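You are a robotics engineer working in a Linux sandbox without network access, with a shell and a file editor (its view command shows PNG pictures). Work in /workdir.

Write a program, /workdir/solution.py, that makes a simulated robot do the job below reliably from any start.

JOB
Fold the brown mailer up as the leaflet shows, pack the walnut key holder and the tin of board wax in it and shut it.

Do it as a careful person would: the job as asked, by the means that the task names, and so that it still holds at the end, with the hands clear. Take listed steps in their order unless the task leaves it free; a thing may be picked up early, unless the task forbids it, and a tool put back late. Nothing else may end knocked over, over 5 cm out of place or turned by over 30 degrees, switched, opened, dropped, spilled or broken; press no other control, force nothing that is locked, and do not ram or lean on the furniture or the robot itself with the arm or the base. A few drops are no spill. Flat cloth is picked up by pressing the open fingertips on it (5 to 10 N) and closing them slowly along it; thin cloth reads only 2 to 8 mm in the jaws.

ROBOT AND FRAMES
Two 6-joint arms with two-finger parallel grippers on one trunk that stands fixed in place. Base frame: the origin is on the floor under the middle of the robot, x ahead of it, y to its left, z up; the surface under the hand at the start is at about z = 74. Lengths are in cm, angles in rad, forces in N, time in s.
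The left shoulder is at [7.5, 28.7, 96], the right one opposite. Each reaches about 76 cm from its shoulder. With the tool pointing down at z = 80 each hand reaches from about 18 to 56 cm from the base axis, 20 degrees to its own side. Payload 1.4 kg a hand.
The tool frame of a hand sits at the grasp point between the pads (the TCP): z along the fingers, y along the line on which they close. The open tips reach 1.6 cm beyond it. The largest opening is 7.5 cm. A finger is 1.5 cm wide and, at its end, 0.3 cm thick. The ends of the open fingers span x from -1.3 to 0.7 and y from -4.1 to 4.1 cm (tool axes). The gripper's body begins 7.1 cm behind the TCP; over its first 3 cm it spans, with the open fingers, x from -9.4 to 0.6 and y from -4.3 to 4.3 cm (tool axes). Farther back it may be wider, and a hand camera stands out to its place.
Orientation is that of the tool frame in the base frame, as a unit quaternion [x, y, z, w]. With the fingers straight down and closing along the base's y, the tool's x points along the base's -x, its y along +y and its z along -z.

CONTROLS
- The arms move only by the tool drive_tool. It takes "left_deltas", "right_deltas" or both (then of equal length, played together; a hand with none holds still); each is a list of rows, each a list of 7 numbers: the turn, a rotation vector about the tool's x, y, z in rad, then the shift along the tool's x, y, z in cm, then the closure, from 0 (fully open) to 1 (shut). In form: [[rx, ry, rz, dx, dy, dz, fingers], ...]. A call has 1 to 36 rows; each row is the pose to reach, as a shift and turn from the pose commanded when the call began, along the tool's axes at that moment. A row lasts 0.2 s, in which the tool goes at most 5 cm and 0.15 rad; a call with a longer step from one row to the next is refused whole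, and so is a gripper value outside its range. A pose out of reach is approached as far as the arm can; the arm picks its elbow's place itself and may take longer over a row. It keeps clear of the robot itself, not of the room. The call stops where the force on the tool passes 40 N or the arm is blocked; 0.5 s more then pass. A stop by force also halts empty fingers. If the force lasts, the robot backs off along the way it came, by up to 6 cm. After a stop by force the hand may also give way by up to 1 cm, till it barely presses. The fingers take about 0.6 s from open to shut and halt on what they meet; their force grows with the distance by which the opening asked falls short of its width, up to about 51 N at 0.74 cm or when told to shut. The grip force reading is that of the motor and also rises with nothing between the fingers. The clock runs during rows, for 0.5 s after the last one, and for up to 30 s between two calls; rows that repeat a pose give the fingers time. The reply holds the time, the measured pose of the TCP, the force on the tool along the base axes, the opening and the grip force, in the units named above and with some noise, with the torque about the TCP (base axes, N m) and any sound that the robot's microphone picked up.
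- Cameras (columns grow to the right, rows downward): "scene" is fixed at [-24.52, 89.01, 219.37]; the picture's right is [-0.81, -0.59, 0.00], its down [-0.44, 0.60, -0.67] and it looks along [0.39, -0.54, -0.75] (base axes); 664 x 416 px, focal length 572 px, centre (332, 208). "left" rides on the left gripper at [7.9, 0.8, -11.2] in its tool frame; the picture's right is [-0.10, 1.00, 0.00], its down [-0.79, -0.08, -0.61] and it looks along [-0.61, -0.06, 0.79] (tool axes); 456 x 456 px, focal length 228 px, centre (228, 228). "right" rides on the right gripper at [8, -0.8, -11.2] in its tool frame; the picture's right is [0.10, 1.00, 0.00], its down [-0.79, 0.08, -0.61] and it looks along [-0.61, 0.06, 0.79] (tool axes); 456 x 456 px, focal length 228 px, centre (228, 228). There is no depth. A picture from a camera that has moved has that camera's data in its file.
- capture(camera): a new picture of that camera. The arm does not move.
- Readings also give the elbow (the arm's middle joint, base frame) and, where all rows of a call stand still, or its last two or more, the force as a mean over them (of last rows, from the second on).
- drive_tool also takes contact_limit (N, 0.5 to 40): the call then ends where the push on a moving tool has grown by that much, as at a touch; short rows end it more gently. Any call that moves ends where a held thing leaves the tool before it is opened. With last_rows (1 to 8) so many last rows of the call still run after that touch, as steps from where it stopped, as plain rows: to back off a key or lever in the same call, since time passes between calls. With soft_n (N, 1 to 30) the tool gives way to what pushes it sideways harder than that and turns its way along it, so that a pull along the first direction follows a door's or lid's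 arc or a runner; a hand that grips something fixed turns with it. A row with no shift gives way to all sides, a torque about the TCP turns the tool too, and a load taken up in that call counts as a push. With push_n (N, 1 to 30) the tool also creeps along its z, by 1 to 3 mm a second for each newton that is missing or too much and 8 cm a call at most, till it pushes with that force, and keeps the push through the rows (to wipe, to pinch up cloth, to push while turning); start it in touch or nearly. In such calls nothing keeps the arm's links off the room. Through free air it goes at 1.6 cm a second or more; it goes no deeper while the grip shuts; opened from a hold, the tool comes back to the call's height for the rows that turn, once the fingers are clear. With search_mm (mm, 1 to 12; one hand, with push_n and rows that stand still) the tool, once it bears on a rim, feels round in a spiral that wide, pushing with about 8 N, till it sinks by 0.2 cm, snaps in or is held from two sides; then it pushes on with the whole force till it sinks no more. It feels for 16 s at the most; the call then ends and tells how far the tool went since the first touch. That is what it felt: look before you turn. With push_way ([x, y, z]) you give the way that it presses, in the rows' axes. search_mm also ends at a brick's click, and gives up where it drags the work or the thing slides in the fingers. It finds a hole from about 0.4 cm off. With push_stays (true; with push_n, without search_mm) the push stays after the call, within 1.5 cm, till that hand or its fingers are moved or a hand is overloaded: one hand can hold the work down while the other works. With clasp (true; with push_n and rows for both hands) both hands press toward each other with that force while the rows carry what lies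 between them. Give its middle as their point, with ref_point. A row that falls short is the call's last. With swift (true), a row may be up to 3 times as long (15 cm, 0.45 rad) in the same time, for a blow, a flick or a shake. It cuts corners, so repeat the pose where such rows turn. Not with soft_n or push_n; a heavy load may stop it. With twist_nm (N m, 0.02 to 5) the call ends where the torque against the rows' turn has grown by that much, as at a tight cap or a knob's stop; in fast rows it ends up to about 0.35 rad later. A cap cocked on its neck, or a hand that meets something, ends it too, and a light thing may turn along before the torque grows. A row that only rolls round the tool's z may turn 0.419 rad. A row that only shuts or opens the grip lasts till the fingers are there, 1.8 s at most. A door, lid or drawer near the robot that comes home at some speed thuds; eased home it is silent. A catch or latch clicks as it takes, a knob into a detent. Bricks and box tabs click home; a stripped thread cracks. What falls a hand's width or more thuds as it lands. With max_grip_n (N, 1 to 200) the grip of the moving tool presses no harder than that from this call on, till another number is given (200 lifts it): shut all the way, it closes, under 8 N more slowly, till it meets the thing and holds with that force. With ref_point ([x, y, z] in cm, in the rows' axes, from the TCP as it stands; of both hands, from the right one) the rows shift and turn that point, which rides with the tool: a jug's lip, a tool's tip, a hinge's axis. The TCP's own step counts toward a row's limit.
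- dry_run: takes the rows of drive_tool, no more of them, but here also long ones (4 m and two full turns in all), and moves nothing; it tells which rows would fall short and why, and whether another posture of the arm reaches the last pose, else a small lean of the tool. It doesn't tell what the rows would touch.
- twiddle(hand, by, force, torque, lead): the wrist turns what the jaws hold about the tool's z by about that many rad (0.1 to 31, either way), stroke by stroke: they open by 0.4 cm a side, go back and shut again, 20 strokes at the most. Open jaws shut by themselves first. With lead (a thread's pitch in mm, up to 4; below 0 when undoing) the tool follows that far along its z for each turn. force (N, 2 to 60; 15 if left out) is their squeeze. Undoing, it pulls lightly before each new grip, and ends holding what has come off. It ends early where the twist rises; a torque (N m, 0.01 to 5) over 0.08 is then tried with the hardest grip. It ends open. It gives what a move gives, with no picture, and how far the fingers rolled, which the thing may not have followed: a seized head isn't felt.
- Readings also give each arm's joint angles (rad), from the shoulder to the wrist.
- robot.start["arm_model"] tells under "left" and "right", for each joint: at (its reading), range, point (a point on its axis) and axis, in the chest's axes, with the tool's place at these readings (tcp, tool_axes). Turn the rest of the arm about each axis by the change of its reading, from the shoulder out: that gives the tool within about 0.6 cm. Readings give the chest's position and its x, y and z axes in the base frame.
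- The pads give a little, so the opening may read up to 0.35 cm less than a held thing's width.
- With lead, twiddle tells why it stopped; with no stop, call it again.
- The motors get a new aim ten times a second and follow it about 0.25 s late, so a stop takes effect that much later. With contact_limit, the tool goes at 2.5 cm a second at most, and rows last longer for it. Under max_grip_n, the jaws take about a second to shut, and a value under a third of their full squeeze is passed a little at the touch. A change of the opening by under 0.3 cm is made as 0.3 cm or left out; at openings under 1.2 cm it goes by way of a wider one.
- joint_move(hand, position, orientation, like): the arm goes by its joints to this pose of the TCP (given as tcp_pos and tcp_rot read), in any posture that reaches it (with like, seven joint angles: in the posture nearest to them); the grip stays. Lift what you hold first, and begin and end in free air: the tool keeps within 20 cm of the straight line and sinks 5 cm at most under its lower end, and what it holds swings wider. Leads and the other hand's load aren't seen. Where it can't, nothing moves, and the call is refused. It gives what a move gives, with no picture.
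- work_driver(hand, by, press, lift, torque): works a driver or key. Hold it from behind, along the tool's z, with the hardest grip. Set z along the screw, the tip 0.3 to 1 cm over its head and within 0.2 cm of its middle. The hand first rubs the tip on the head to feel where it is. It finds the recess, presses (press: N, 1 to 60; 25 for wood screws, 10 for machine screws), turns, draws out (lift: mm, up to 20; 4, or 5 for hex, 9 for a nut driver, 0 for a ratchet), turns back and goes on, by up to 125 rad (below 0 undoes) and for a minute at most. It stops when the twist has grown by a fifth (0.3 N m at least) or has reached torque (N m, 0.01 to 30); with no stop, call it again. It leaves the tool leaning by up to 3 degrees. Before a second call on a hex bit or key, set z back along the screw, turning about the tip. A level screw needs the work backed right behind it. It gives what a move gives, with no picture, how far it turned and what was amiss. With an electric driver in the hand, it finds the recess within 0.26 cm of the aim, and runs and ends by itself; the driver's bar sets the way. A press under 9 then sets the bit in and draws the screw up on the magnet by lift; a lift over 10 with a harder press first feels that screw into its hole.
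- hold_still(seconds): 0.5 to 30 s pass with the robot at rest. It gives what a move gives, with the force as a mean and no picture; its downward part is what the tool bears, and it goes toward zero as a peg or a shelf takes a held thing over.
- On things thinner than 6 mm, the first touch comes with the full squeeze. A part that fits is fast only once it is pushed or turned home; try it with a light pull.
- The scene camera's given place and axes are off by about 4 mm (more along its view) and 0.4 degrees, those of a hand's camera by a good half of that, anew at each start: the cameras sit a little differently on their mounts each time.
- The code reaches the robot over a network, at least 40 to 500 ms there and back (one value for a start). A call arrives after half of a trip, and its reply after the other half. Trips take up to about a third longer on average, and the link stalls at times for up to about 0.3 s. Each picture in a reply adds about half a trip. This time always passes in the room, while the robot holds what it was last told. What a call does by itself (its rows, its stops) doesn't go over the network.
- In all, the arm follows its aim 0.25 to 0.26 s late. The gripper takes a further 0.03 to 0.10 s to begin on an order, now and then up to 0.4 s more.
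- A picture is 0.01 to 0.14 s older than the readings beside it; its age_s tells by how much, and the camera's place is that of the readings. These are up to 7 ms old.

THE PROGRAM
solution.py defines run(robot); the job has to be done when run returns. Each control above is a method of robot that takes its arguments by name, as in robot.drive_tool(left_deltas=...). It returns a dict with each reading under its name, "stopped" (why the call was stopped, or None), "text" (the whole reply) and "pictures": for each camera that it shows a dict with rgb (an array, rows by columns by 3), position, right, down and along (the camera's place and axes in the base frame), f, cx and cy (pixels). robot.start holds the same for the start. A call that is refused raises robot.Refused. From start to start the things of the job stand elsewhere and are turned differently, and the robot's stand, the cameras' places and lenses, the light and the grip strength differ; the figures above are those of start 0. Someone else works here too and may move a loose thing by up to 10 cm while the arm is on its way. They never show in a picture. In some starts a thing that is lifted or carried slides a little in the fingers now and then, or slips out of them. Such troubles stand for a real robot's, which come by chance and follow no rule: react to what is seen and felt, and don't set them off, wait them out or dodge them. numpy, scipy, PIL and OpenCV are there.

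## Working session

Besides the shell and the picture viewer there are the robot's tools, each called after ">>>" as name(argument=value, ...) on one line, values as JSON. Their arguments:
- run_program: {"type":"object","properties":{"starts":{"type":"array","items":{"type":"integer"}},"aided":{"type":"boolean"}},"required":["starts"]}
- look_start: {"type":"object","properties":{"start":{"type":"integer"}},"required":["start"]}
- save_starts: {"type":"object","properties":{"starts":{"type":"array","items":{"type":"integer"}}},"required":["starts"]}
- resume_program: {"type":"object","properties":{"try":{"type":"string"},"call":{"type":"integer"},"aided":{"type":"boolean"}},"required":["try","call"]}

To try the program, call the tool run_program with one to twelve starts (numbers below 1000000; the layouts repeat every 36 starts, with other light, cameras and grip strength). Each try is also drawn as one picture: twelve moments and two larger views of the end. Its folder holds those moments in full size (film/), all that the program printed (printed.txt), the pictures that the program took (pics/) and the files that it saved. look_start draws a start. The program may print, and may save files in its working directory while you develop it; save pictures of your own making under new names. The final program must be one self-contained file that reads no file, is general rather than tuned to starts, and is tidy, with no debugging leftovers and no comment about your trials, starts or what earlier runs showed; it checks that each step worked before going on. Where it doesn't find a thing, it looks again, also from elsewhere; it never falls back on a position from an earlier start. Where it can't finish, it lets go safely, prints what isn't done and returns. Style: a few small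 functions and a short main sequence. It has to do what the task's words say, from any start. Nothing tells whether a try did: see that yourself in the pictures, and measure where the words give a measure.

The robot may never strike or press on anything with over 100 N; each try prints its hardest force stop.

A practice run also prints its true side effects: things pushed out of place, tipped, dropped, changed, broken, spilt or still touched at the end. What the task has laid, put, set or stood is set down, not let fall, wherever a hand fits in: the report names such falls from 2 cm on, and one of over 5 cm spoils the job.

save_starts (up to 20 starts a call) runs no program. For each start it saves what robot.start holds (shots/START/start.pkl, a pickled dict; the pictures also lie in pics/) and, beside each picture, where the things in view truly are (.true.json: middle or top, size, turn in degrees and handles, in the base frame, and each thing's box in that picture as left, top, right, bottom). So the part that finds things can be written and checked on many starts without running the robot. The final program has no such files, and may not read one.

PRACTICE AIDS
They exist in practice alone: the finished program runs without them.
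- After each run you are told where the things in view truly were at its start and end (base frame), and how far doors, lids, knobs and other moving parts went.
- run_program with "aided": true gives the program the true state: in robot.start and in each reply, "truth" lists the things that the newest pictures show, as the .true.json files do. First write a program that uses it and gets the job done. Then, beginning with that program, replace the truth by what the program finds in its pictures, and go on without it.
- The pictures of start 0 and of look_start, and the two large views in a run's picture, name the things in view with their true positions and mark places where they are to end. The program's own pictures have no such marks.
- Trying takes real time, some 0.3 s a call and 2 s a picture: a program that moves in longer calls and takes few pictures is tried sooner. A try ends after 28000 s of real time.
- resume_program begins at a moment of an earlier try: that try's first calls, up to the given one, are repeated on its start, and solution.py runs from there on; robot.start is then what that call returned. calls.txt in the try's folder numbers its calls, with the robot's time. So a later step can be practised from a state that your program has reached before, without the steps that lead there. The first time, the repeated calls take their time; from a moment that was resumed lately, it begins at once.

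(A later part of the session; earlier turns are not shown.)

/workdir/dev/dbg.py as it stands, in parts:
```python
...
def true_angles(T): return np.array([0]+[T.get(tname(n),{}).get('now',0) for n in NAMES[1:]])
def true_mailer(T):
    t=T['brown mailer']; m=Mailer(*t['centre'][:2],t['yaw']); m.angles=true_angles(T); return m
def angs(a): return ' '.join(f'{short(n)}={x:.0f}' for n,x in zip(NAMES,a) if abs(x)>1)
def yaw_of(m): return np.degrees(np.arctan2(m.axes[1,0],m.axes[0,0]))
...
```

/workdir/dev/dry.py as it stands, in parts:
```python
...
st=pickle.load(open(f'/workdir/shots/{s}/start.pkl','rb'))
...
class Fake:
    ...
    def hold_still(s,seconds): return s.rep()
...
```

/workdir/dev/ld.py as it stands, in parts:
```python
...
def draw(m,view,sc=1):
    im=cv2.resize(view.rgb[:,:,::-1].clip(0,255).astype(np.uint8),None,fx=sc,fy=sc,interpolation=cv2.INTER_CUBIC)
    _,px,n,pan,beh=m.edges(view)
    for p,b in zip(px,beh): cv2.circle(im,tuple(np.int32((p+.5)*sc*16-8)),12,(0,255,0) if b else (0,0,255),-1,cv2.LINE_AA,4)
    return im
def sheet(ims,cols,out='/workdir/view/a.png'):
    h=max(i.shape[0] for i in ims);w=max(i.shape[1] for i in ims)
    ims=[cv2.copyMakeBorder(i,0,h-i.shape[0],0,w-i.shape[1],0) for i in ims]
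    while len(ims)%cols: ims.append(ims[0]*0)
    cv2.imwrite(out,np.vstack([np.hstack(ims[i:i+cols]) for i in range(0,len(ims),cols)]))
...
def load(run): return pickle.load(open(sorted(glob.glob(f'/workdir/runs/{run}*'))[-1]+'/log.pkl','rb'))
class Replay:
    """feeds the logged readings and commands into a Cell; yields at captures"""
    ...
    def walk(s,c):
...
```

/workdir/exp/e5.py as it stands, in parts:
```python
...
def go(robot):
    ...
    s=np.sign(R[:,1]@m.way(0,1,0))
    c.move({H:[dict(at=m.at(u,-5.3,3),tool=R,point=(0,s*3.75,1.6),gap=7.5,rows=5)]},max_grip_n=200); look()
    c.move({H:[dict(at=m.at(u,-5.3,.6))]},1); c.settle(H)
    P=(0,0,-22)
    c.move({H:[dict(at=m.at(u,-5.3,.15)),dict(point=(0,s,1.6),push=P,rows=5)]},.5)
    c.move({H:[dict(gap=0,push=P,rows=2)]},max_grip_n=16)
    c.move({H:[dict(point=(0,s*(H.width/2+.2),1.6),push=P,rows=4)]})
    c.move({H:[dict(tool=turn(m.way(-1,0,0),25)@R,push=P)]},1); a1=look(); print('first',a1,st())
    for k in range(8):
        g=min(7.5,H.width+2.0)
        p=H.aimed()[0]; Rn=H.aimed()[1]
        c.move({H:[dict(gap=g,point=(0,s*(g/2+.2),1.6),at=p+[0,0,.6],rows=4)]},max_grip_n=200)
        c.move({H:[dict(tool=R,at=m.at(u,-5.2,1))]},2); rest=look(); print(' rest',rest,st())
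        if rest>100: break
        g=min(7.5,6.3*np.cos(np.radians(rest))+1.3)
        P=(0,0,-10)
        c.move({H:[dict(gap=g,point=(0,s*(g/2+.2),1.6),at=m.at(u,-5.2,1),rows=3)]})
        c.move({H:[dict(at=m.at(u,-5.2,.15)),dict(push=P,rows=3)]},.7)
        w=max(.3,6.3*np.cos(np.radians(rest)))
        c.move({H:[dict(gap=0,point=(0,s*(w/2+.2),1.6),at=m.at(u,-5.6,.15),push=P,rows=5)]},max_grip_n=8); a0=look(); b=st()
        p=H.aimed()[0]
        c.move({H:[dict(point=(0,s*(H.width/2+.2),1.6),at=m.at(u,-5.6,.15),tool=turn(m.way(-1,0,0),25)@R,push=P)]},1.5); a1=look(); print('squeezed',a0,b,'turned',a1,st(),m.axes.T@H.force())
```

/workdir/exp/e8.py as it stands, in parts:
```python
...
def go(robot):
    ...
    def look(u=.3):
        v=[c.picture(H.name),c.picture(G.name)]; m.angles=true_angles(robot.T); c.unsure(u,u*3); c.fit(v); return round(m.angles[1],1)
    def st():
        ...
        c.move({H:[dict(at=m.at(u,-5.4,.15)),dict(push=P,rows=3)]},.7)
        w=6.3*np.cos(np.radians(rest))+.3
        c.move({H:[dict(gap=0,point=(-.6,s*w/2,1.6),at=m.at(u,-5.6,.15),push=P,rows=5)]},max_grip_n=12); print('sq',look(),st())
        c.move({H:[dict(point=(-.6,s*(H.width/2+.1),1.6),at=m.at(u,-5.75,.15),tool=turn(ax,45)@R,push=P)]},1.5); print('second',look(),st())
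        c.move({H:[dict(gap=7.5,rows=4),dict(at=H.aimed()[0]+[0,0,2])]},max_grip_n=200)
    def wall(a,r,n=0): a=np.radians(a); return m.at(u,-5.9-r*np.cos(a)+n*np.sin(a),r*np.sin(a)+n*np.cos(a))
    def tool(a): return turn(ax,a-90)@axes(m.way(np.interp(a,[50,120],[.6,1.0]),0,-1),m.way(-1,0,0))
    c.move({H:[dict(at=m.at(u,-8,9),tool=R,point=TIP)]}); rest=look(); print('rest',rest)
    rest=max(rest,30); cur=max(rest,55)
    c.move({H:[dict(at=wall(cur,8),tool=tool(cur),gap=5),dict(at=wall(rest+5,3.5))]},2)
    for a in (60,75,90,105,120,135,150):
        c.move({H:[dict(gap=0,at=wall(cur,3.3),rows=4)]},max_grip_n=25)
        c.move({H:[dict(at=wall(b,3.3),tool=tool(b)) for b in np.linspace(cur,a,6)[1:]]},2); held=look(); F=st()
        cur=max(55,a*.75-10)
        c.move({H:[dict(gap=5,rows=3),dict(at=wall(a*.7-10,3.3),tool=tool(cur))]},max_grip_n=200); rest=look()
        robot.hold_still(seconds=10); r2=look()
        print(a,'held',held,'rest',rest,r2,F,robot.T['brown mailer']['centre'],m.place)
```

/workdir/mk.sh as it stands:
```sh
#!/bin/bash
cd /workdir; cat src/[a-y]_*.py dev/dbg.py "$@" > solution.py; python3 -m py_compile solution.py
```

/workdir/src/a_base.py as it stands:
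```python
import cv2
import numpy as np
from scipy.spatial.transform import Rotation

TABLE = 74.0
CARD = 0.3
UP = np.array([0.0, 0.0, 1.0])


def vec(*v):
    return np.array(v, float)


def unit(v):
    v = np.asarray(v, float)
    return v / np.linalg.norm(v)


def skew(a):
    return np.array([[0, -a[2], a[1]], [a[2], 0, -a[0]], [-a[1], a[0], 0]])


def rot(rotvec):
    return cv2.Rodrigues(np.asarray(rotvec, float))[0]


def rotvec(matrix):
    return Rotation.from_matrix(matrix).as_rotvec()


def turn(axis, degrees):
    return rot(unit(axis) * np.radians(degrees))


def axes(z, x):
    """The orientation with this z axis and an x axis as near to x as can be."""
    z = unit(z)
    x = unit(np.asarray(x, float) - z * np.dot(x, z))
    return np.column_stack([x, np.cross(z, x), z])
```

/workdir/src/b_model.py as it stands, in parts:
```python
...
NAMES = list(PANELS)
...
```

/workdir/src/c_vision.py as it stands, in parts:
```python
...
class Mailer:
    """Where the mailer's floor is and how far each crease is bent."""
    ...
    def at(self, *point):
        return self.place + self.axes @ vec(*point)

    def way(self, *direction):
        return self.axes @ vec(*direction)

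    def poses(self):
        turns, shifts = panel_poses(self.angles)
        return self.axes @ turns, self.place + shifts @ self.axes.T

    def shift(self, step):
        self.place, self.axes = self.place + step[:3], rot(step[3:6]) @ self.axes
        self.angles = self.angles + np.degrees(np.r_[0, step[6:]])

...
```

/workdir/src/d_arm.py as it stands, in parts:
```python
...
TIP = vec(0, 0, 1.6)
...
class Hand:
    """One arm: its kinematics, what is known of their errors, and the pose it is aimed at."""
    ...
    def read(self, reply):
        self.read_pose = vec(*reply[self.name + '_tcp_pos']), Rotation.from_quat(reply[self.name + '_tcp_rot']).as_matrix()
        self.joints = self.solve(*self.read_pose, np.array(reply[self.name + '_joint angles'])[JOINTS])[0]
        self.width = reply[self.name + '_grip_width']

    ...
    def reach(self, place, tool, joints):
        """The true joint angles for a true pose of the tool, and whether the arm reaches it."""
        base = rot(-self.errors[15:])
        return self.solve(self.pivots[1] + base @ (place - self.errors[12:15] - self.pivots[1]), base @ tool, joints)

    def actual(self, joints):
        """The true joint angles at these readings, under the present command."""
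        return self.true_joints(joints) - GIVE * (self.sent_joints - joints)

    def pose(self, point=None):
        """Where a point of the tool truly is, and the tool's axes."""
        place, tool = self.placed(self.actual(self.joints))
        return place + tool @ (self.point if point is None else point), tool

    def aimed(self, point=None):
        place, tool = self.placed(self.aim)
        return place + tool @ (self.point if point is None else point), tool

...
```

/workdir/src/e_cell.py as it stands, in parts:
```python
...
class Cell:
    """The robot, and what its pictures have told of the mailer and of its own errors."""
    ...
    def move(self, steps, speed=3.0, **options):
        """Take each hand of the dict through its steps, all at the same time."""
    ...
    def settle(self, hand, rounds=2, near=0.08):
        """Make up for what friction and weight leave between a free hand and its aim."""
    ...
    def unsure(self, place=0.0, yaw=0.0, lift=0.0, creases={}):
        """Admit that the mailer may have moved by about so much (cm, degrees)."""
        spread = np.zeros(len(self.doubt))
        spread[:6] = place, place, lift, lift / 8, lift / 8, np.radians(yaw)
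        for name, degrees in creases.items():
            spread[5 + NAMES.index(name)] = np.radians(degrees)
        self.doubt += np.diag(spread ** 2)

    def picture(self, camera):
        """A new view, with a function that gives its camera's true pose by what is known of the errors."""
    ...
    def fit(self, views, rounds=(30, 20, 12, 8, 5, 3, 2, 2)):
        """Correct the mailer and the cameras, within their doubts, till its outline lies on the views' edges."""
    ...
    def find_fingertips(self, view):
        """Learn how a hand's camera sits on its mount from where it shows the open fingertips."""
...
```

>>> run_program(starts=[9], aided=true)

```text
start 9: the program ran to its end; ended at 223 s after 128 calls; force stops 0; side effects: none; picture: runs/038_start9/film.png
truly, at the start (base frame, cm): brown mailer middle [44.8, 1.3, 74.1], turned -76.0 degrees; walnut key holder middle [42.8, 35.0, 74.9], turned 156.0 degrees; brown mailer inside top [45.2, 1.4, 74.3], turned -76.0 degrees; tin of board wax middle [42.3, -29.7, 74.9], turned 151.0 degrees; brown mailer left front ear middle [33.3, 10.9, 74.1], turned to -0.0 degrees (shut 90.0, open 0.0); brown mailer right front ear middle [39.1, -12.6, 74.1], turned to -0.0 degrees (shut 90.0, open 0.0); brown mailer left outer wall middle [41.7, 13.9, 74.1], turned to -0.0 degrees (shut 90.0, open 0.0); brown mailer left wall top middle [40.9, 17.3, 74.1], turned to 0.0 degrees (shut 90.0, open 0.0); brown mailer left inner wall middle [40.1, 20.6, 74.1], turned to 0.0 degrees (shut 90.0, open 0.0); brown mailer front wall middle [36.1, -0.9, 74.1], turned to 0.0 degrees (shut 90.0, open 0.0); brown mailer right outer wall middle [48.0, -11.3, 74.1], turned to -0.0 degrees (shut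 90.0, open 0.0); brown mailer right wall top middle [48.8, -14.7, 74.1], turned to 0.0 degrees (shut 90.0, open 0.0); brown mailer left back ear middle [50.6, 15.2, 74.1], turned to 0.0 degrees (shut 90.0, open 0.0); brown mailer right inner wall middle [49.6, -18.1, 74.1], turned to 0.0 degrees (shut 90.0, open 0.0); brown mailer back wall middle [53.6, 3.5, 74.1], turned to -0.0 degrees (shut 90.0, open 0.0); brown mailer right back ear middle [56.4, -8.3, 74.1], turned to 0.0 degrees (shut 90.0, open 0.0)
truly, at the end (base frame, cm): brown mailer middle [50.5, 1.4, 74.2], turned -77.0 degrees; walnut key holder middle [42.8, 35.0, 74.9], turned 156.0 degrees; brown mailer inside top [50.9, 1.4, 74.3], turned -77.0 degrees; tin of board wax middle [42.3, -29.7, 74.9], turned 151.0 degrees; brown mailer front wall middle [41.8, -0.6, 75.2], turned to 18.9 degrees (shut 90.0, open 0.0); brown mailer left front ear middle [39.3, 11.3, 75.1], turned to -0.0 degrees (shut 90.0, open 0.0); brown mailer left outer wall middle [47.6, 14.0, 74.2], turned to 0.2 degrees (shut 90.0, open 0.0); brown mailer right front ear middle [44.6, -12.4, 75.1], turned to 0.0 degrees (shut 90.0, open 0.0); brown mailer left wall top middle [46.8, 17.4, 74.2], turned to -0.0 degrees (shut 90.0, open 0.0); brown mailer right wall top middle [54.1, -14.7, 74.2], turned to -0.0 degrees (shut 90.0, open 0.0); brown mailer right inner wall middle [54.8, -18.1, 74.2], turned to -0.0 degrees (shut 90.0, open 0.0); brown mailer right outer wall middle [53.3, -11.3, 74.2], turned to 0.1 degrees (shut 90.0, open 0.0); brown mailer left inner wall middle [46.1, 20.8, 74.2], turned to -0.0 degrees (shut 90.0, open 0.0); brown mailer back wall middle [59.3, 3.4, 74.2], turned to -0.3 degrees (shut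 90.0, open 0.0); brown mailer left back ear middle [56.5, 15.1, 74.2], turned to 0.2 degrees (shut 90.0, open 0.0); brown mailer right back ear middle [61.8, -8.5, 74.2], turned to 0.1 degrees (shut 90.0, open 0.0)
truly, parts that move: brown mailer left front ear turns from 90 (shut) to 0 (open) degrees: -0 at the start, -0 to -0 on the way, -0 at the end; brown mailer right front ear turns from 90 (shut) to 0 (open) degrees: -0 at the start, -0 to -0 on the way, 0 at the end; brown mailer left outer wall turns from 90 (shut) to 0 (open) degrees: -0 at the start, -0 to 0.2 on the way, 0.2 at the end; brown mailer left wall top turns from 90 (shut) to 0 (open) degrees: 0 at the start, 0 to 0 on the way, -0 at the end; brown mailer left inner wall turns from 90 (shut) to 0 (open) degrees: 0 at the start, 0 to 0 on the way, -0 at the end; brown mailer front wall turns from 90 (shut) to 0 (open) degrees: 0 at the start, 0 to 54.5 on the way, 18.9 at the end; brown mailer right outer wall turns from 90 (shut) to 0 (open) degrees: -0 at the start, -0 to 0.6 on the way, 0.1 at the end; brown mailer right wall top turns from 90 (shut) to 0 (open) degrees: 0 at the start, 0 to 0 on the way, -0 at the end
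cal [-0.23  0.21  0.05  0.19 -1.66 -5.6 ] [-0.14  0.02  0.14 -0.07 -1.12  1.57] [0.04 0.04 0.07] [ 0.09 -0.1  -0.52]
[-12.73  -0.27][-5.84  0.02] w6.9 F[ -0.1   0.5 -23.5] tilt 0
[-12.26  -0.26][-5.98 -0.  ] w6.29 F[ -0.4   0.8 -22.8] tilt 0
first 15 15.8 [-12.06   1.49][-6.    0.08] w6.22 F[ -0.2   0.1 -21.7] tilt 0
first 25 25.1 [-11.78   2.54][-6.35  0.17] w5.92 F[ -0.1   0.4 -21.1] tilt 0
first 32 31.7 [-11.4    3.26][-6.29  0.27] w5.92 F[ -0.1   0.4 -21.9] tilt 0
rest 9.9
sq 9.9 [-12.55   0.16][-5.28  0.45] w7.28 F[  2.4   1.9 -17.8] tilt 0
second 43.5 [-10.36   4.39][-5.91  0.49] w5.92 F[  0.   -0.6 -11.2] tilt 0
rest 17.1
sq 17.1 [-12.61   0.16][-5.23  0.44] w7.38 F[  2.7   1.8 -18.1] tilt 0
second 54.5 [-10.29   4.3 ][-5.9   0.55] w5.78 F[ -0.3  -0.6 -10.2] tilt 0
rest 24.8
60 held 47.8 rest 25.7 25.7 [-6.73  4.03][-6.44  4.22] w0.34 F[ 3.7  2.5 -8.3] tilt 0 [48.8, 1.7, 74.2] [45.19  1.25 74.15]
75 held 37.3 rest 25.5 25.5 [-6.37  3.7 ][-5.97  3.82] w0.41 F[-0.8 -1.2 -0.4] tilt 0 [50.2, 1.3, 74.2] [45.93  1.   74.15]
90 held 21.5 rest 21.5 21.5 [-5.98  3.29][-5.98  3.29] w0.0 F[-2.  -1.1  2.6] tilt 0 [50.3, 1.4, 74.2] [46.03  0.81 74.15]
105 held 21.4 rest 21.4 21.4 [-5.27  3.25][-5.27  3.25] w0.0 F[-0.9 -0.3  1.4] tilt 0 [50.5, 1.4, 74.2] [46.34  0.75 74.15]
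120 held 21.4 rest 21.4 21.4 [-4.06  2.75][-4.06  2.75] w0.0 F[-0.8 -0.2  1.1] tilt 0 [50.5, 1.4, 74.2] [46.43  0.73 74.15]
135 held 21.4 rest 21.4 21.4 [-3.6   2.48][-3.6   2.48] w0.0 F[-0.8  0.1  0.9] tilt 0 [50.5, 1.4, 74.2] [46.37  0.67 74.15]
150 held 21.4 rest 18.9 18.9 [-2.93  1.81][-2.93  1.81] w0.0 F[-0.8  0.   1. ] tilt 0 [50.5, 1.4, 74.2] [46.54  0.77 74.15]
```

```bash
cd /workdir; cat > dev/trk.py <<'E'
# replay a log, track mailer with no truth; args: run, sheet from, to
exec(open('/workdir/dev/ld.py').read())
L=load(sys.argv[1]); lo,hi=map(int,sys.argv[2:4]); R=Replay(L); c=Cell(R); m=c.mailer=true_mailer(R.T); c.unsure(1,2)
ims=[];V=[];n=0
for i,cam in R.walk(c):
    v=c.picture(cam); V.append(v)
    if n<4: c.find_fingertips(v)
    if L[i+1:] and L[i+1][0]=='capture': continue
    if n>=4: c.unsure(1,2,.1,{'front':20})
    k=c.fit(V); t=R.T['brown mailer']
    if n==3: off=m.place[:2]-t['centre'][:2]
    if lo<=n<hi:
        print(n,k,m.place[:2]-off-t['centre'][:2],round(yaw_of(m)-t['yaw'],1),angs(m.angles),'| true',angs(true_angles(R.T)))
        ims+=[draw(m,v) for v in V]
    V=[]; n+=1
    if n>=hi: break
sheet([cv2.resize(i,None,fx=.75,fy=.75,interpolation=cv2.INTER_AREA) for i in ims[-12:]],4)
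E
python3 dev/trk.py 038 5 18
```

```text
5 441 [0.07 0.  ] -0.1 front=17 | true front=16
6 398 [-0.01 -0.02] -0.1 front=26 | true front=25
7 392 [-0.02 -0.03] -0.1 front=32 | true front=32
8 630 [ 0.   -0.15] -0.2 front=10 | true front=10
9 618 [ 0.04 -0.06] -0.1 front=10 | true front=10
10 442 [ 0.06 -0.08] -0.3 front=43 | true front=44
11 631 [-0.01 -0.1 ] -0.2 front=17 | true front=17
12 613 [ 0.05 -0.07] -0.1 front=17 | true front=17
13 449 [ 0.03 -0.09] -0.3 front=54 | true front=54
14 667 [-0.08 -0.02] -0.1 front=25 | true front=25
15 550 [-0.08  0.06] -0.5 front=44 | true front=48
16 680 [-0.02 -0.06] 0.0 front=26 | true front=26
17 681 [-0.02 -0.07] 0.0 front=26 | true front=26
```

View /workdir/view/a.png

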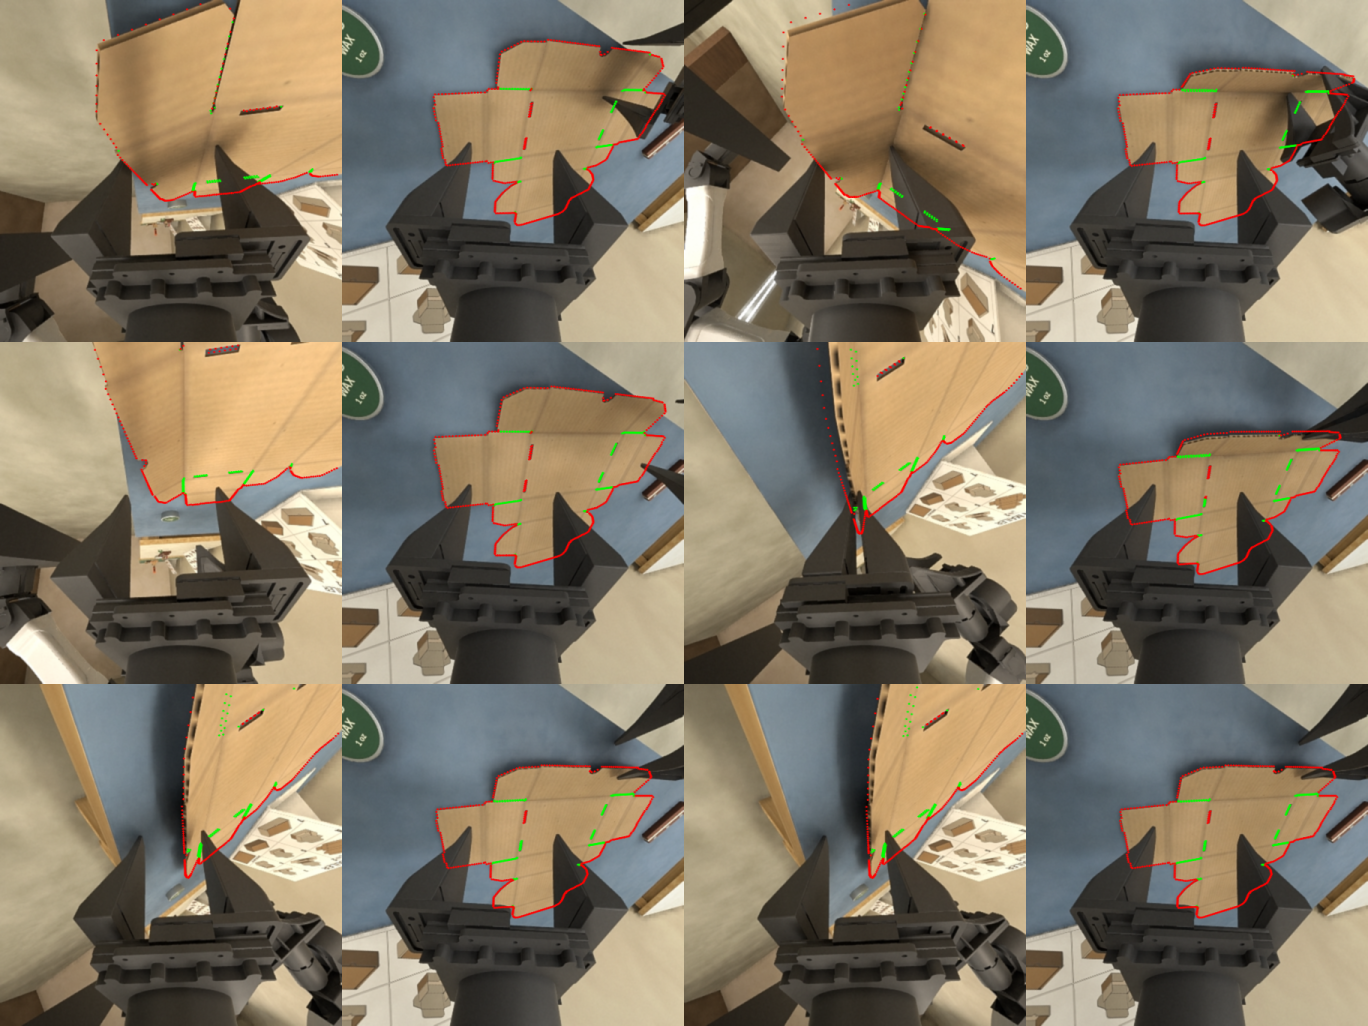

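```bash
cd /workdir; python3 - <<'E'
s=open('/workdir/exp/e8.py').read()
s=s.replace("m.angles=true_angles(robot.T); c.unsure(u,u*3); c.fit(v); return round(m.angles[1],1)","m.angles=true_angles(robot.T); c.unsure(1,2,.1,{'front':5}); c.fit(v); return round(true_angles(robot.T)[1],1)")
s=s.replace("(-.6,s*","(.6,s*")
a=s.index("    rest=max(rest,30)")
s=s[:a]+'''    rest=max(rest,20); cur=55; R=tool(cur); E=wall(rest,6.3,-.15); r=unit(wall(cur,1)-wall(cur,0)); n=wall(cur,0,1)-wall(cur,0)
    c.move({H:[dict(at=E+2*r-.9*n,tool=R,point=(0,-s*2.25,1.6),gap=4.5),dict(at=E-2.6*r-.9*n),dict(at=E-2.6*r-.2*n)]},1.5); print('fork',look(),st())
    c.move({H:[dict(gap=0,point=TIP,at=wall(cur,3.7),rows=8)]},max_grip_n=30); print('grip',look(),st())
    for a in (75,90,105,120,135,150,165):
        c.move({H:[dict(at=wall(b,3.5),tool=tool(b)) for b in np.linspace(cur,a,6)[1:]]},2); held=look(); F=st()
        cur=a
        c.move({H:[dict(gap=6,rows=3)]},max_grip_n=200); rest=look()
        robot.hold_still(seconds=10); r2=look()
        print(a,'held',held,'rest',rest,r2,F,robot.T['brown mailer']['centre'],m.place)
        c.move({H:[dict(gap=0,at=wall(a,3.3),rows=6)]},max_grip_n=30); look()
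'''
open('/workdir/exp/e8.py','w').write(s)
E
./mk.sh exp/e8.py; python3 dev/dry.py 9 2>&1| grep -E 'Stuck|Error|held'|cut -c1-100
```

```text
75 held 0.0 rest 0.0 0.0 [-6.89  2.99][-6.89  2.99] w0.0 F[-0. -0.  0.] tilt 0 [44.8, 1.3, 74.1] [44
90 held 0.0 rest 0.0 0.0 [-6.    3.18][-6.    3.18] w0.0 F[-0. -0.  0.] tilt 0 [44.8, 1.3, 74.1] [44
105 held 0.0 rest 0.0 0.0 [-5.05  3.1 ][-5.05  3.1 ] w0.0 F[-0. -0.  0.] tilt 0 [44.8, 1.3, 74.1] [4
120 held 0.0 rest 0.0 0.0 [-4.18  2.78][-4.18  2.78] w0.0 F[-0. -0.  0.] tilt 0 [44.8, 1.3, 74.1] [4
135 held 0.0 rest 0.0 0.0 [-3.44  2.25][-3.44  2.25] w0.0 F[-0. -0.  0.] tilt 0 [44.8, 1.3, 74.1] [4
150 held 0.0 rest 0.0 0.0 [-2.88  1.53][-2.88  1.53] w0.0 F[-0. -0.  0.] tilt 0 [44.8, 1.3, 74.1] [4
    c.move({H:[dict(at=wall(b,3.5),tool=tool(b)) for b in np.linspace(cur,a,6)[1:]]},2); held=look()
    raise Stuck(f'the {self.name} hand does not reach {np.round(place + shift * k, 1)} {joints}')
Stuck: the left hand does not reach [41.1  4.5 75.7] [ 0.26  1.54  0.61  1.58  0.39 -0.96]
```

>>> run_program(starts=[9], aided=true)

```text
start 9: the program crashed; ended at 80 s after 61 calls; force stops 0; side effects: none; picture: runs/039_start9/film.png
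truly, at the start (base frame, cm): brown mailer middle [44.8, 1.3, 74.1], turned -76.0 degrees; walnut key holder middle [42.8, 35.0, 74.9], turned 156.0 degrees; brown mailer inside top [45.2, 1.4, 74.3], turned -76.0 degrees; tin of board wax middle [42.3, -29.7, 74.9], turned 151.0 degrees; brown mailer left front ear middle [33.3, 10.9, 74.1], turned to -0.0 degrees (shut 90.0, open 0.0); brown mailer right front ear middle [39.1, -12.6, 74.1], turned to -0.0 degrees (shut 90.0, open 0.0); brown mailer left outer wall middle [41.7, 13.9, 74.1], turned to -0.0 degrees (shut 90.0, open 0.0); brown mailer left wall top middle [40.9, 17.3, 74.1], turned to 0.0 degrees (shut 90.0, open 0.0); brown mailer left inner wall middle [40.1, 20.6, 74.1], turned to 0.0 degrees (shut 90.0, open 0.0); brown mailer front wall middle [36.1, -0.9, 74.1], turned to 0.0 degrees (shut 90.0, open 0.0); brown mailer right outer wall middle [48.0, -11.3, 74.1], turned to -0.0 degrees (shut 90.0, open 0.0); brown mailer right wall top middle [48.8, -14.7, 74.1], turned to 0.0 degrees (shut 90.0, open 0.0); brown mailer left back ear middle [50.6, 15.2, 74.1], turned to 0.0 degrees (shut 90.0, open 0.0); brown mailer right inner wall middle [49.6, -18.1, 74.1], turned to 0.0 degrees (shut 90.0, open 0.0); brown mailer back wall middle [53.6, 3.5, 74.1], turned to -0.0 degrees (shut 90.0, open 0.0); brown mailer right back ear middle [56.4, -8.3, 74.1], turned to 0.0 degrees (shut 90.0, open 0.0)
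truly, at the end (base frame, cm): brown mailer middle [46.0, 1.2, 74.2], turned -78.0 degrees; walnut key holder middle [42.8, 35.0, 74.9], turned 156.0 degrees; brown mailer inside top [46.4, 1.3, 74.3], turned -78.0 degrees; tin of board wax middle [42.3, -29.7, 74.9], turned 151.0 degrees; brown mailer front wall middle [37.2, -0.6, 74.7], turned to 9.7 degrees (shut 90.0, open 0.0); brown mailer left front ear middle [34.8, 11.2, 74.7], turned to 0.0 degrees (shut 90.0, open 0.0); brown mailer right wall top middle [49.4, -15.0, 74.2], turned to -0.0 degrees (shut 90.0, open 0.0); brown mailer right inner wall middle [50.1, -18.3, 74.2], turned to -0.0 degrees (shut 90.0, open 0.0); brown mailer right front ear middle [39.8, -12.5, 74.7], turned to -0.0 degrees (shut 90.0, open 0.0); brown mailer right outer wall middle [48.6, -11.5, 74.2], turned to 0.0 degrees (shut 90.0, open 0.0); brown mailer left outer wall middle [43.3, 13.9, 74.2], turned to 0.0 degrees (shut 90.0, open 0.0); brown mailer left wall top middle [42.6, 17.3, 74.2], turned to -0.0 degrees (shut 90.0, open 0.0); brown mailer right back ear middle [57.2, -8.9, 74.2], turned to 0.1 degrees (shut 90.0, open 0.0); brown mailer left inner wall middle [41.9, 20.7, 74.2], turned to 0.0 degrees (shut 90.0, open 0.0); brown mailer back wall middle [54.9, 3.0, 74.2], turned to -0.0 degrees (shut 90.0, open 0.0); brown mailer left back ear middle [52.3, 14.9, 74.2], turned to 0.0 degrees (shut 90.0, open 0.0)
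truly, parts that move: brown mailer left front ear turns from 90 (shut) to 0 (open) degrees: -0 at the start, -0 to -0 on the way, 0 at the end; brown mailer right front ear turns from 90 (shut) to 0 (open) degrees: -0 at the start, -0 to -0 on the way, -0 at the end; brown mailer left outer wall turns from 90 (shut) to 0 (open) degrees: -0 at the start, -0 to 0.4 on the way, 0 at the end; brown mailer left wall top turns from 90 (shut) to 0 (open) degrees: 0 at the start, 0 to 0 on the way, -0 at the end; brown mailer left inner wall turns from 90 (shut) to 0 (open) degrees: 0 at the start, 0 to 0 on the way, 0 at the end; brown mailer front wall turns from 90 (shut) to 0 (open) degrees: 0 at the start, 0 to 15.7 on the way, 9.7 at the end; brown mailer right outer wall turns from 90 (shut) to 0 (open) degrees: -0 at the start, -0 to 0.1 on the way, 0 at the end; brown mailer right wall top turns from 90 (shut) to 0 (open) degrees: 0 at the start, 0 to 0 on the way, -0 at the end
cal [-0.2   0.21  0.07  0.19 -1.67 -5.63] [-0.1  -0.01  0.21 -0.1  -1.15  1.66] [0.04 0.04 0.07] [ 0.09 -0.1  -0.53]
[-12.63  -0.26][-5.74  0.03] w6.9 F[ -0.1   0.4 -22.6] tilt 0
[-12.25  -0.26][-5.79  0.01] w6.46 F[ -0.4   0.7 -22.6] tilt 0
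first 15 15.7 [-12.05   1.49][-5.81  0.09] w6.39 F[ -0.3   0.  -22.3] tilt 0
first 25 3.9 [-10.94   2.2 ][-6.32  0.21] w5.03 F[ -0.2   0.1 -21.2] tilt 0
first 32 4.1 [-6.45  0.17][-6.45  0.17] w0.0 F[  0.   -0.5 -18.1] tilt 0
rest 4.8
sq 5.2 [-12.21   0.26][-5.73  0.49] w6.49 F[  1.2   0.8 -15.1] tilt 0
second 5.4 [-7.3   1.76][-5.82  0.5 ] w1.94 F[-0.4 -0.8 -8.6] tilt 0
rest 5.4
sq 5.6 [-12.2    0.16][-5.44  0.48] w6.77 F[  0.7   0.2 -14.4] tilt 0
second 8.0 [-7.89  2.18][-5.83  0.45] w2.69 F[-0.7 -0.5 -7.6] tilt 0
rest 8.0
fork 8.0 [-11.23  -0.76][-7.49  1.77] w4.52 F[-0.3  0.3  0.3] tilt 0
Traceback (most recent call last):
  File "solution.py", line 576, in run
    try: go(robot)
         ~~^^^^^^^
  File "solution.py", line 612, in go
    c.move({H:[dict(gap=0,point=TIP,at=wall(cur,3.7),rows=8)]},max_grip_n=30); print('grip',look(),st())
    ~~~~~~^^^^^^^^^^^^^^^^^^^^^^^^^^^^^^^^^^^^^^^^^^^^^^^^^^^^^^^^^^^^^^^^^^^
  File "solution.py", line 447, in move
    raise Stuck(reply['stopped'] or [line for line in reply['text'].split('\n') if 'out of reach' in line][0])
<run_path>.Stuck: stopped in row 8 (left hand): the held thing left the tool; the commanded pose is now the measured one
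```

```bash
cd /workdir; python3 - <<'E'
s=open('/workdir/exp/e8.py').read()
a=s.index("    g=6.9"); b=s.index("    def wall(")
s=s[:a]+'''    rest=0
    for k in range(8):
        lean=0 if rest<9 else .7; cx=.6*(lean>0)
        R=axes(m.way(lean,.035,-1),m.way(-1,0,0)); w=6.3*np.cos(np.radians(rest))+.1; g=w+.6
        c.move({H:[dict(at=m.at(u,-5.7,3),tool=R,point=(cx,s*g/2,1.6),gap=g,rows=5)]},max_grip_n=200); look()
        c.move({H:[dict(at=m.at(u,-5.7,.6))]},1); c.settle(H)
        P=(0,0,-24)
        c.move({H:[dict(at=m.at(u,-5.7,.15)),dict(point=(cx,s*2,1.6),push=P,rows=5)]},.5)
        c.move({H:[dict(gap=0,at=H.aimed()[0]+m.way(0,.25,0),push=P,rows=2)]},max_grip_n=16); print(st())
        c.move({H:[dict(point=(cx,s*(H.width/2+.1),1.6),push=P,rows=3),dict(tool=turn(ax,6)@R,push=P)]},1)
        c.move({H:[dict(tool=turn(ax,45 if lean else 30)@R,push=P)]},1,max_grip_n=10); print(' up',look(),st())
        c.move({H:[dict(gap=7.5,rows=4),dict(at=H.aimed()[0]+[0,0,3])]},max_grip_n=200); H.trim[:]=0; rest=look(); print(' rest',rest)
        if rest>22: break
'''+s[b:]
s=s.replace(",150,165)",",150)")
open('/workdir/exp/e8.py','w').write(s)
E
./mk.sh exp/e8.py; python3 dev/dry.py 9 2>&1| grep -E 'Stuck|Error'|cut -c1-100
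```

```text
(no output)
```

>>> run_program(starts=[9], aided=true)

```text
start 9: the program crashed; ended at 129 s after 88 calls; force stops 0; side effects: none; picture: runs/040_start9/film.png
truly, at the start (base frame, cm): brown mailer middle [44.8, 1.3, 74.1], turned -76.0 degrees; walnut key holder middle [42.8, 35.0, 74.9], turned 156.0 degrees; brown mailer inside top [45.2, 1.4, 74.3], turned -76.0 degrees; tin of board wax middle [42.3, -29.7, 74.9], turned 151.0 degrees; brown mailer left front ear middle [33.3, 10.9, 74.1], turned to -0.0 degrees (shut 90.0, open 0.0); brown mailer right front ear middle [39.1, -12.6, 74.1], turned to -0.0 degrees (shut 90.0, open 0.0); brown mailer left outer wall middle [41.7, 13.9, 74.1], turned to -0.0 degrees (shut 90.0, open 0.0); brown mailer left wall top middle [40.9, 17.3, 74.1], turned to 0.0 degrees (shut 90.0, open 0.0); brown mailer left inner wall middle [40.1, 20.6, 74.1], turned to 0.0 degrees (shut 90.0, open 0.0); brown mailer front wall middle [36.1, -0.9, 74.1], turned to 0.0 degrees (shut 90.0, open 0.0); brown mailer right outer wall middle [48.0, -11.3, 74.1], turned to -0.0 degrees (shut 90.0, open 0.0); brown mailer right wall top middle [48.8, -14.7, 74.1], turned to 0.0 degrees (shut 90.0, open 0.0); brown mailer left back ear middle [50.6, 15.2, 74.1], turned to 0.0 degrees (shut 90.0, open 0.0); brown mailer right inner wall middle [49.6, -18.1, 74.1], turned to 0.0 degrees (shut 90.0, open 0.0); brown mailer back wall middle [53.6, 3.5, 74.1], turned to -0.0 degrees (shut 90.0, open 0.0); brown mailer right back ear middle [56.4, -8.3, 74.1], turned to 0.0 degrees (shut 90.0, open 0.0)
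truly, at the end (base frame, cm): brown mailer middle [60.8, 3.4, 74.2], turned -79.0 degrees; walnut key holder middle [42.8, 35.0, 74.9], turned 156.0 degrees; brown mailer inside top [61.2, 3.4, 74.3], turned -79.0 degrees; tin of board wax middle [42.3, -29.7, 74.9], turned 151.0 degrees; brown mailer front wall middle [52.3, 1.7, 75.6], turned to 26.7 degrees (shut 90.0, open 0.0); brown mailer left front ear middle [50.0, 13.6, 75.5], turned to -0.0 degrees (shut 90.0, open 0.0); brown mailer left outer wall middle [58.3, 16.1, 74.2], turned to 0.0 degrees (shut 90.0, open 0.0); brown mailer left wall top middle [57.7, 19.6, 74.2], turned to -0.0 degrees (shut 90.0, open 0.0); brown mailer back wall middle [69.7, 5.1, 74.2], turned to -0.1 degrees (shut 90.0, open 0.0); brown mailer left back ear middle [67.2, 17.0, 74.2], turned to 1.1 degrees (shut 90.0, open 0.0); brown mailer left inner wall middle [57.0, 22.9, 74.2], turned to 0.0 degrees (shut 90.0, open 0.0); brown mailer right front ear middle [54.6, -10.2, 75.5], turned to 0.0 degrees (shut 90.0, open 0.0); brown mailer right outer wall middle [63.3, -9.4, 74.2], turned to 0.0 degrees (shut 90.0, open 0.0); brown mailer right back ear middle [71.8, -6.8, 74.2], turned to 0.3 degrees (shut 90.0, open 0.0); brown mailer right wall top middle [63.9, -12.8, 74.2], turned to -0.0 degrees (shut 90.0, open 0.0); brown mailer right inner wall middle [64.6, -16.2, 74.2], turned to 0.0 degrees (shut 90.0, open 0.0)
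truly, parts that move: brown mailer left front ear turns from 90 (shut) to 0 (open) degrees: -0 at the start, -0 to -0 on the way, -0 at the end; brown mailer right front ear turns from 90 (shut) to 0 (open) degrees: -0 at the start, -0 to -0 on the way, 0 at the end; brown mailer left outer wall turns from 90 (shut) to 0 (open) degrees: -0 at the start, -0 to 1.5 on the way, 0 at the end; brown mailer left wall top turns from 90 (shut) to 0 (open) degrees: 0 at the start, 0 to 0 on the way, -0 at the end; brown mailer left inner wall turns from 90 (shut) to 0 (open) degrees: 0 at the start, 0 to 0 on the way, 0 at the end; brown mailer front wall turns from 90 (shut) to 0 (open) degrees: 0 at the start, 0 to 70 on the way, 26.7 at the end; brown mailer right outer wall turns from 90 (shut) to 0 (open) degrees: -0 at the start, -0 to 0.1 on the way, 0 at the end; brown mailer right wall top turns from 90 (shut) to 0 (open) degrees: 0 at the start, 0 to 0 on the way, -0 at the end
cal [-0.19  0.22  0.06  0.19 -1.66 -5.59] [-0.09 -0.01  0.19 -0.06 -1.09  1.65] [0.04 0.04 0.07] [ 0.09 -0.1  -0.53]
[-12.24  -0.23][-5.69  0.03] w6.56 F[ -0.6   0.7 -24.8] tilt 0
 up 31.4 [-11.37   3.19][-5.69  0.27] w6.39 F[  0.    0.4 -23.6] tilt 0
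 rest 10.9
[-12.71  -0.16][-6.22  0.05] w6.49 F[ -2.1  -0.7 -21.2] tilt 0
 up 56.0 [-10.13   4.57][-5.88  0.61] w5.81 F[ -1.3   0.8 -22.6] tilt 0
 rest 25.8
rest 25.8
fork 25.8 [-10.36   0.55][-6.67  3.11] w4.49 F[ 1.   0.5 -0.6] tilt 0
grip 50.0 [-9.12  3.66][-8.91  3.82] w0.27 F[ 2.7  2.8 -5.8] tilt 1
75 held 70.0 rest 34.3 34.3 [-7.7   4.57][-7.44  4.65] w0.27 F[ 1.9 -0.5 -4.1] tilt 1 [49.9, 2.0, 74.2] [49.67  2.1  74.14]
90 held 60.6 rest 34.3 34.3 [-6.45  5.24][-6.01  5.26] w0.44 F[-1.4 -1.3  0.5] tilt 0 [55.4, 2.8, 74.2] [55.11  2.84 74.11]
105 held 26.7 rest 26.7 26.7 [-5.35  3.48][-5.35  3.48] w0.0 F[-1.2 -0.7  1.4] tilt 0 [60.8, 3.4, 74.2] [60.59  3.38 74.08]
Traceback (most recent call last):
  File "solution.py", line 576, in run
    try: go(robot)
         ~~^^^^^^^
  File "solution.py", line 609, in go
    c.move({H:[dict(at=wall(b,3.5),tool=tool(b)) for b in np.linspace(cur,a,6)[1:]]},2); held=look(); F=st()
    ~~~~~~^^^^^^^^^^^^^^^^^^^^^^^^^^^^^^^^^^^^^^^^^^^^^^^^^^^^^^^^^^^^^^^^^^^^^^^^^^^^^
  File "solution.py", line 437, in move
    plans = {hand: hand.plan(way, speed) for hand, way in steps.items()}
                   ~~~~~~~~~^^^^^^^^^^^^
  File "solution.py", line 389, in plan
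    raise Stuck(f'the {self.name} hand does not reach {np.round(place + shift * k, 1)} {joints}')
<run_path>.Stuck: the left hand does not reach [55.3  6.5 77.3] [ 0.24  1.56  0.14  1.37  0.73 -0.95]
```

```bash
cd /workdir; python3 - <<'E'
s=open('/workdir/exp/e8.py').read()
a=s.index("    c.move({H:[dict(gap=0,point=TIP,at=wall(cur,3.7)")
s=s[:a]+'''    c.move({H:[dict(gap=2.6,point=(0,-s*1.3,1.6),rows=4)]}); print('half',look(),st())
    c.move({H:[dict(gap=0,point=(0,0,1.6),at=H.aimed()[0]+[0,0,1],rows=4)]}); print('grip',look(),st())
    d=np.linalg.norm((m.axes.T@(H.pose()[0]-wall(0,0)))[1:]); print('radius',d)
    for a in (60,90,120,135,150):
        c.move({H:[dict(at=wall(b,d-.2),tool=tool(b)) for b in np.linspace(cur,a,6)[1:]]},2); print(a,look(),st(),m.place,robot.L[-3][2]['left_ft_torque'])
        cur=a
    c.move({H:[dict(at=wall(b,d-.2),tool=tool(b)) for b in np.linspace(cur,90,6)[1:]]},2); print(90,look(),st())
    c.move({H:[dict(gap=6,rows=3)]},max_grip_n=200); print('rest',look())
    for k in range(3): robot.hold_still(seconds=30); print(look())
'''
open('/workdir/exp/e8.py','w').write(s)
E
./mk.sh exp/e8.py; python3 dev/dry.py 9 2>&1| grep -E 'Stuck|Error'|cut -c1-100
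```

```text
KeyError: 'left_ft_torque'
```

>>> run_program(starts=[9], aided=true)

```text
start 9: the program ran to its end; ended at 185 s after 83 calls; force stops 0; side effects: none; picture: runs/041_start9/film.png
truly, at the start (base frame, cm): brown mailer middle [44.8, 1.3, 74.1], turned -76.0 degrees; walnut key holder middle [42.8, 35.0, 74.9], turned 156.0 degrees; brown mailer inside top [45.2, 1.4, 74.3], turned -76.0 degrees; tin of board wax middle [42.3, -29.7, 74.9], turned 151.0 degrees; brown mailer left front ear middle [33.3, 10.9, 74.1], turned to -0.0 degrees (shut 90.0, open 0.0); brown mailer right front ear middle [39.1, -12.6, 74.1], turned to -0.0 degrees (shut 90.0, open 0.0); brown mailer left outer wall middle [41.7, 13.9, 74.1], turned to -0.0 degrees (shut 90.0, open 0.0); brown mailer left wall top middle [40.9, 17.3, 74.1], turned to 0.0 degrees (shut 90.0, open 0.0); brown mailer left inner wall middle [40.1, 20.6, 74.1], turned to 0.0 degrees (shut 90.0, open 0.0); brown mailer front wall middle [36.1, -0.9, 74.1], turned to 0.0 degrees (shut 90.0, open 0.0); brown mailer right outer wall middle [48.0, -11.3, 74.1], turned to -0.0 degrees (shut 90.0, open 0.0); brown mailer right wall top middle [48.8, -14.7, 74.1], turned to 0.0 degrees (shut 90.0, open 0.0); brown mailer left back ear middle [50.6, 15.2, 74.1], turned to 0.0 degrees (shut 90.0, open 0.0); brown mailer right inner wall middle [49.6, -18.1, 74.1], turned to 0.0 degrees (shut 90.0, open 0.0); brown mailer back wall middle [53.6, 3.5, 74.1], turned to -0.0 degrees (shut 90.0, open 0.0); brown mailer right back ear middle [56.4, -8.3, 74.1], turned to 0.0 degrees (shut 90.0, open 0.0)
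truly, at the end (base frame, cm): brown mailer middle [48.4, 2.1, 74.2], turned -66.0 degrees; walnut key holder middle [42.8, 35.0, 74.9], turned 156.0 degrees; brown mailer inside top [48.7, 2.3, 74.3], turned -66.0 degrees; tin of board wax middle [42.3, -29.7, 74.9], turned 151.0 degrees; brown mailer front wall middle [42.5, -0.6, 77.2], turned to 79.5 degrees (shut 90.0, open 0.0); brown mailer left front ear middle [37.5, 10.4, 77.1], turned to -1.1 degrees (shut 90.0, open 0.0); brown mailer left outer wall middle [43.0, 13.9, 74.2], turned to 0.6 degrees (shut 90.0, open 0.0); brown mailer right front ear middle [47.5, -11.6, 77.1], turned to -1.2 degrees (shut 90.0, open 0.0); brown mailer left wall top middle [41.6, 17.1, 74.2], turned to 1.2 degrees (shut 90.0, open 0.0); brown mailer back wall middle [56.6, 5.8, 74.2], turned to -0.0 degrees (shut 90.0, open 0.0); brown mailer left inner wall middle [40.1, 20.2, 74.4], turned to 0.7 degrees (shut 90.0, open 0.0); brown mailer left back ear middle [51.5, 16.8, 74.2], turned to 1.3 degrees (shut 90.0, open 0.0); brown mailer right wall top middle [55.2, -12.9, 74.2], turned to 0.1 degrees (shut 90.0, open 0.0); brown mailer right outer wall middle [53.8, -9.7, 74.2], turned to -0.1 degrees (shut 90.0, open 0.0); brown mailer right inner wall middle [56.6, -16.0, 74.2], turned to 0.0 degrees (shut 90.0, open 0.0); brown mailer right back ear middle [61.5, -5.3, 74.2], turned to 0.0 degrees (shut 90.0, open 0.0)
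truly, parts that move: brown mailer left front ear turns from 90 (shut) to 0 (open) degrees: -0 at the start, -7.7 to -0 on the way, -1.1 at the end; brown mailer right front ear turns from 90 (shut) to 0 (open) degrees: -0 at the start, -7.6 to -0 on the way, -1.2 at the end; brown mailer left outer wall turns from 90 (shut) to 0 (open) degrees: -0 at the start, -0 to 4 on the way, 0.6 at the end; brown mailer left wall top turns from 90 (shut) to 0 (open) degrees: 0 at the start, 0 to 2.5 on the way, 1.2 at the end; brown mailer left inner wall turns from 90 (shut) to 0 (open) degrees: 0 at the start, 0 to 0.7 on the way, 0.7 at the end; brown mailer front wall turns from 90 (shut) to 0 (open) degrees: 0 at the start, 0 to 140.2 on the way, 79.5 at the end; brown mailer right outer wall turns from 90 (shut) to 0 (open) degrees: -0 at the start, -0.1 to 0.1 on the way, -0.1 at the end; brown mailer right wall top turns from 90 (shut) to 0 (open) degrees: 0 at the start, 0 to 0.1 on the way, 0.1 at the end
cal [-0.17  0.2   0.06  0.21 -1.65 -5.59] [-0.07 -0.03  0.24 -0.1  -1.11  1.66] [0.04 0.04 0.07] [ 0.09 -0.09 -0.52]
[-12.23  -0.23][-5.77  0.04] w6.46 F[ -0.5   0.7 -24.9] tilt 0
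 up 31.4 [-11.42   3.22][-5.83  0.27] w6.32 F[  0.    0.4 -23.9] tilt 0
 rest 10.9
[-12.33  -0.19][-6.04  0.  ] w6.29 F[ -1.3  -0.3 -22.7] tilt 0
 up 55.5 [-10.2    4.56][-5.9  0.6] w5.85 F[ -1.1   1.2 -22.2] tilt 0
 rest 25.9
rest 25.9
fork 25.9 [-10.37   0.64][-6.69  3.21] w4.49 F[ 1.4  1.2 -2.2] tilt 0
half 25.9 [-10.48   1.06][-8.38  2.56] w2.58 F[ 1.6  1.5 -2.2] tilt 1
grip 50.2 [-8.76  2.99][-8.55  3.16] w0.27 F[-0.6 -2.1 -0.9] tilt 0
radius 4.126678528861598
60 54.0 [-8.48  3.37][-8.25  3.52] w0.27 F[ 2.8  2.3 -5.9] tilt 3 [45.55  0.97 74.48] [0.15, -0.27, 0.02]
90 89.0 [-6.53  4.46][-6.26  4.47] w0.27 F[-1.5 -2.   3.8] tilt 6 [47.1   1.11 74.44] [0.45, -0.11, -0.04]
120 119.2 [-3.73  4.15][-3.49  4.02] w0.27 F[-0.5 -0.8  0.6] tilt 6 [47.58  1.38 74.49] [0.28, -0.09, -0.05]
135 133.8 [-3.31  3.29][-3.12  3.1 ] w0.27 F[-1.   0.   1.3] tilt 4 [48.45  1.69 74.66] [0.19, -0.1, -0.1]
150 140.2 [-2.32  3.44][-2.18  3.21] w0.27 F[-0.2  0.2 -0.6] tilt 7 [48.55  1.92 74.63] [0.1, -0.29, 0.08]
90 91.8 [-5.98  4.05][-5.71  4.04] w0.27 F[ 2.3  1.5 -2.9] tilt 3
rest 79.5
79.5
79.5
79.5
```

```bash
cd /workdir; python3 - <<'E'
s=open('src/c_vision.py').read()
old=s[s.index("    def poses(self):"):s.index("    def shift(self, step):")]
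new=old+'''    def __getitem__(self, name):
        return self.angles[NAMES.index(name)]

    @property
    def yaw(self):
        return np.degrees(np.arctan2(self.axes[1, 0], self.axes[0, 0]))

    def frame(self, name):
        """The turn and shift that bring a panel from its flat place to where it is."""
        return [part[NAMES.index(name)] for part in self.poses()]

    def on(self, name, *flat):
        spin, shift = self.frame(name)
        return spin @ vec(*flat) + shift

    def moved(self, shift=0.0, spin=np.eye(3), about=None):
        other, about = copy.copy(self), self.place if about is None else about
        other.place, other.axes = about + spin @ (self.place - about) + shift, spin @ self.axes
        return other

    def bent(self, name, angle):
        other = copy.copy(self)
        other.angles = np.where(np.arange(len(NAMES)) == NAMES.index(name), angle, self.angles)
        return other

    def laid(self, *pose):
        """Flat on the table, where it is or at this x, y and yaw."""
        other = Mailer(*(pose or (*self.place[:2], self.yaw)))
        other.angles = self.angles
        return other

'''
open('src/c_vision.py','w').write(s.replace(old,new))
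s=open('src/a_base.py').read()
s=s.replace("import cv2\n","import copy\n\nimport cv2\n",1)
s+='''def bearing(azimuth, elevation=0.0):
    return turn(UP, azimuth) @ turn((0, -1, 0), elevation)[:, 0]


def wrapped(degrees):
    return (degrees + 180) % 360 - 180


'''
open('src/a_base.py','w').write(s)
s=open('src/d_arm.py').read()
s=s.replace('''    def actual(self, joints):''','''    def posture(self, at, tool, point=TIP):
        """The joint angles that bring a point of the tool to a pose, or None where there are none."""
        for roll in (0.0, 1.5, -1.5):
            joints, reached = self.reach(at - tool @ vec(*point), tool, vec(0.5 * -self.side * -self.zero_sign, 0.8, 0.8, 0.8, 1.57, roll))
            if reached:
                return joints

    def actual(self, joints):''')
open('src/d_arm.py','w').write(s)
E
python3 - <<'E'
exec(open('/workdir/dev/ld.py').read())
st=pickle.load(open('/workdir/shots/9/start.pkl','rb'))
for n in ('left','right'):
    h=Hand(st,n); print(h.joints,h.limits.T)
    for p in [(38,-h.side*10,80)]: print(h.reach(vec(*p),axes((0,0,-1),(-1,0,0)),h.joints))
E
```

```text
[0.56 0.3  1.59 1.24 1.56 0.55] [[-2.58 -1.54  0.03 -1.54  0.03 -2.06]
 [ 3.02  2.06  3.05  1.54  3.11  2.06]]
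(array([0.5 , 0.73, 1.59, 0.84, 1.56, 0.5 ]), True)
[0.52 0.24 1.66 1.22 1.56 0.52] [[-2.58 -1.54  0.03 -1.54  0.03 -2.06]
 [ 3.02  2.06  3.05  1.54  3.11  2.06]]
(array([0.5 , 0.73, 1.59, 0.84, 1.56, 0.5 ]), True)
```

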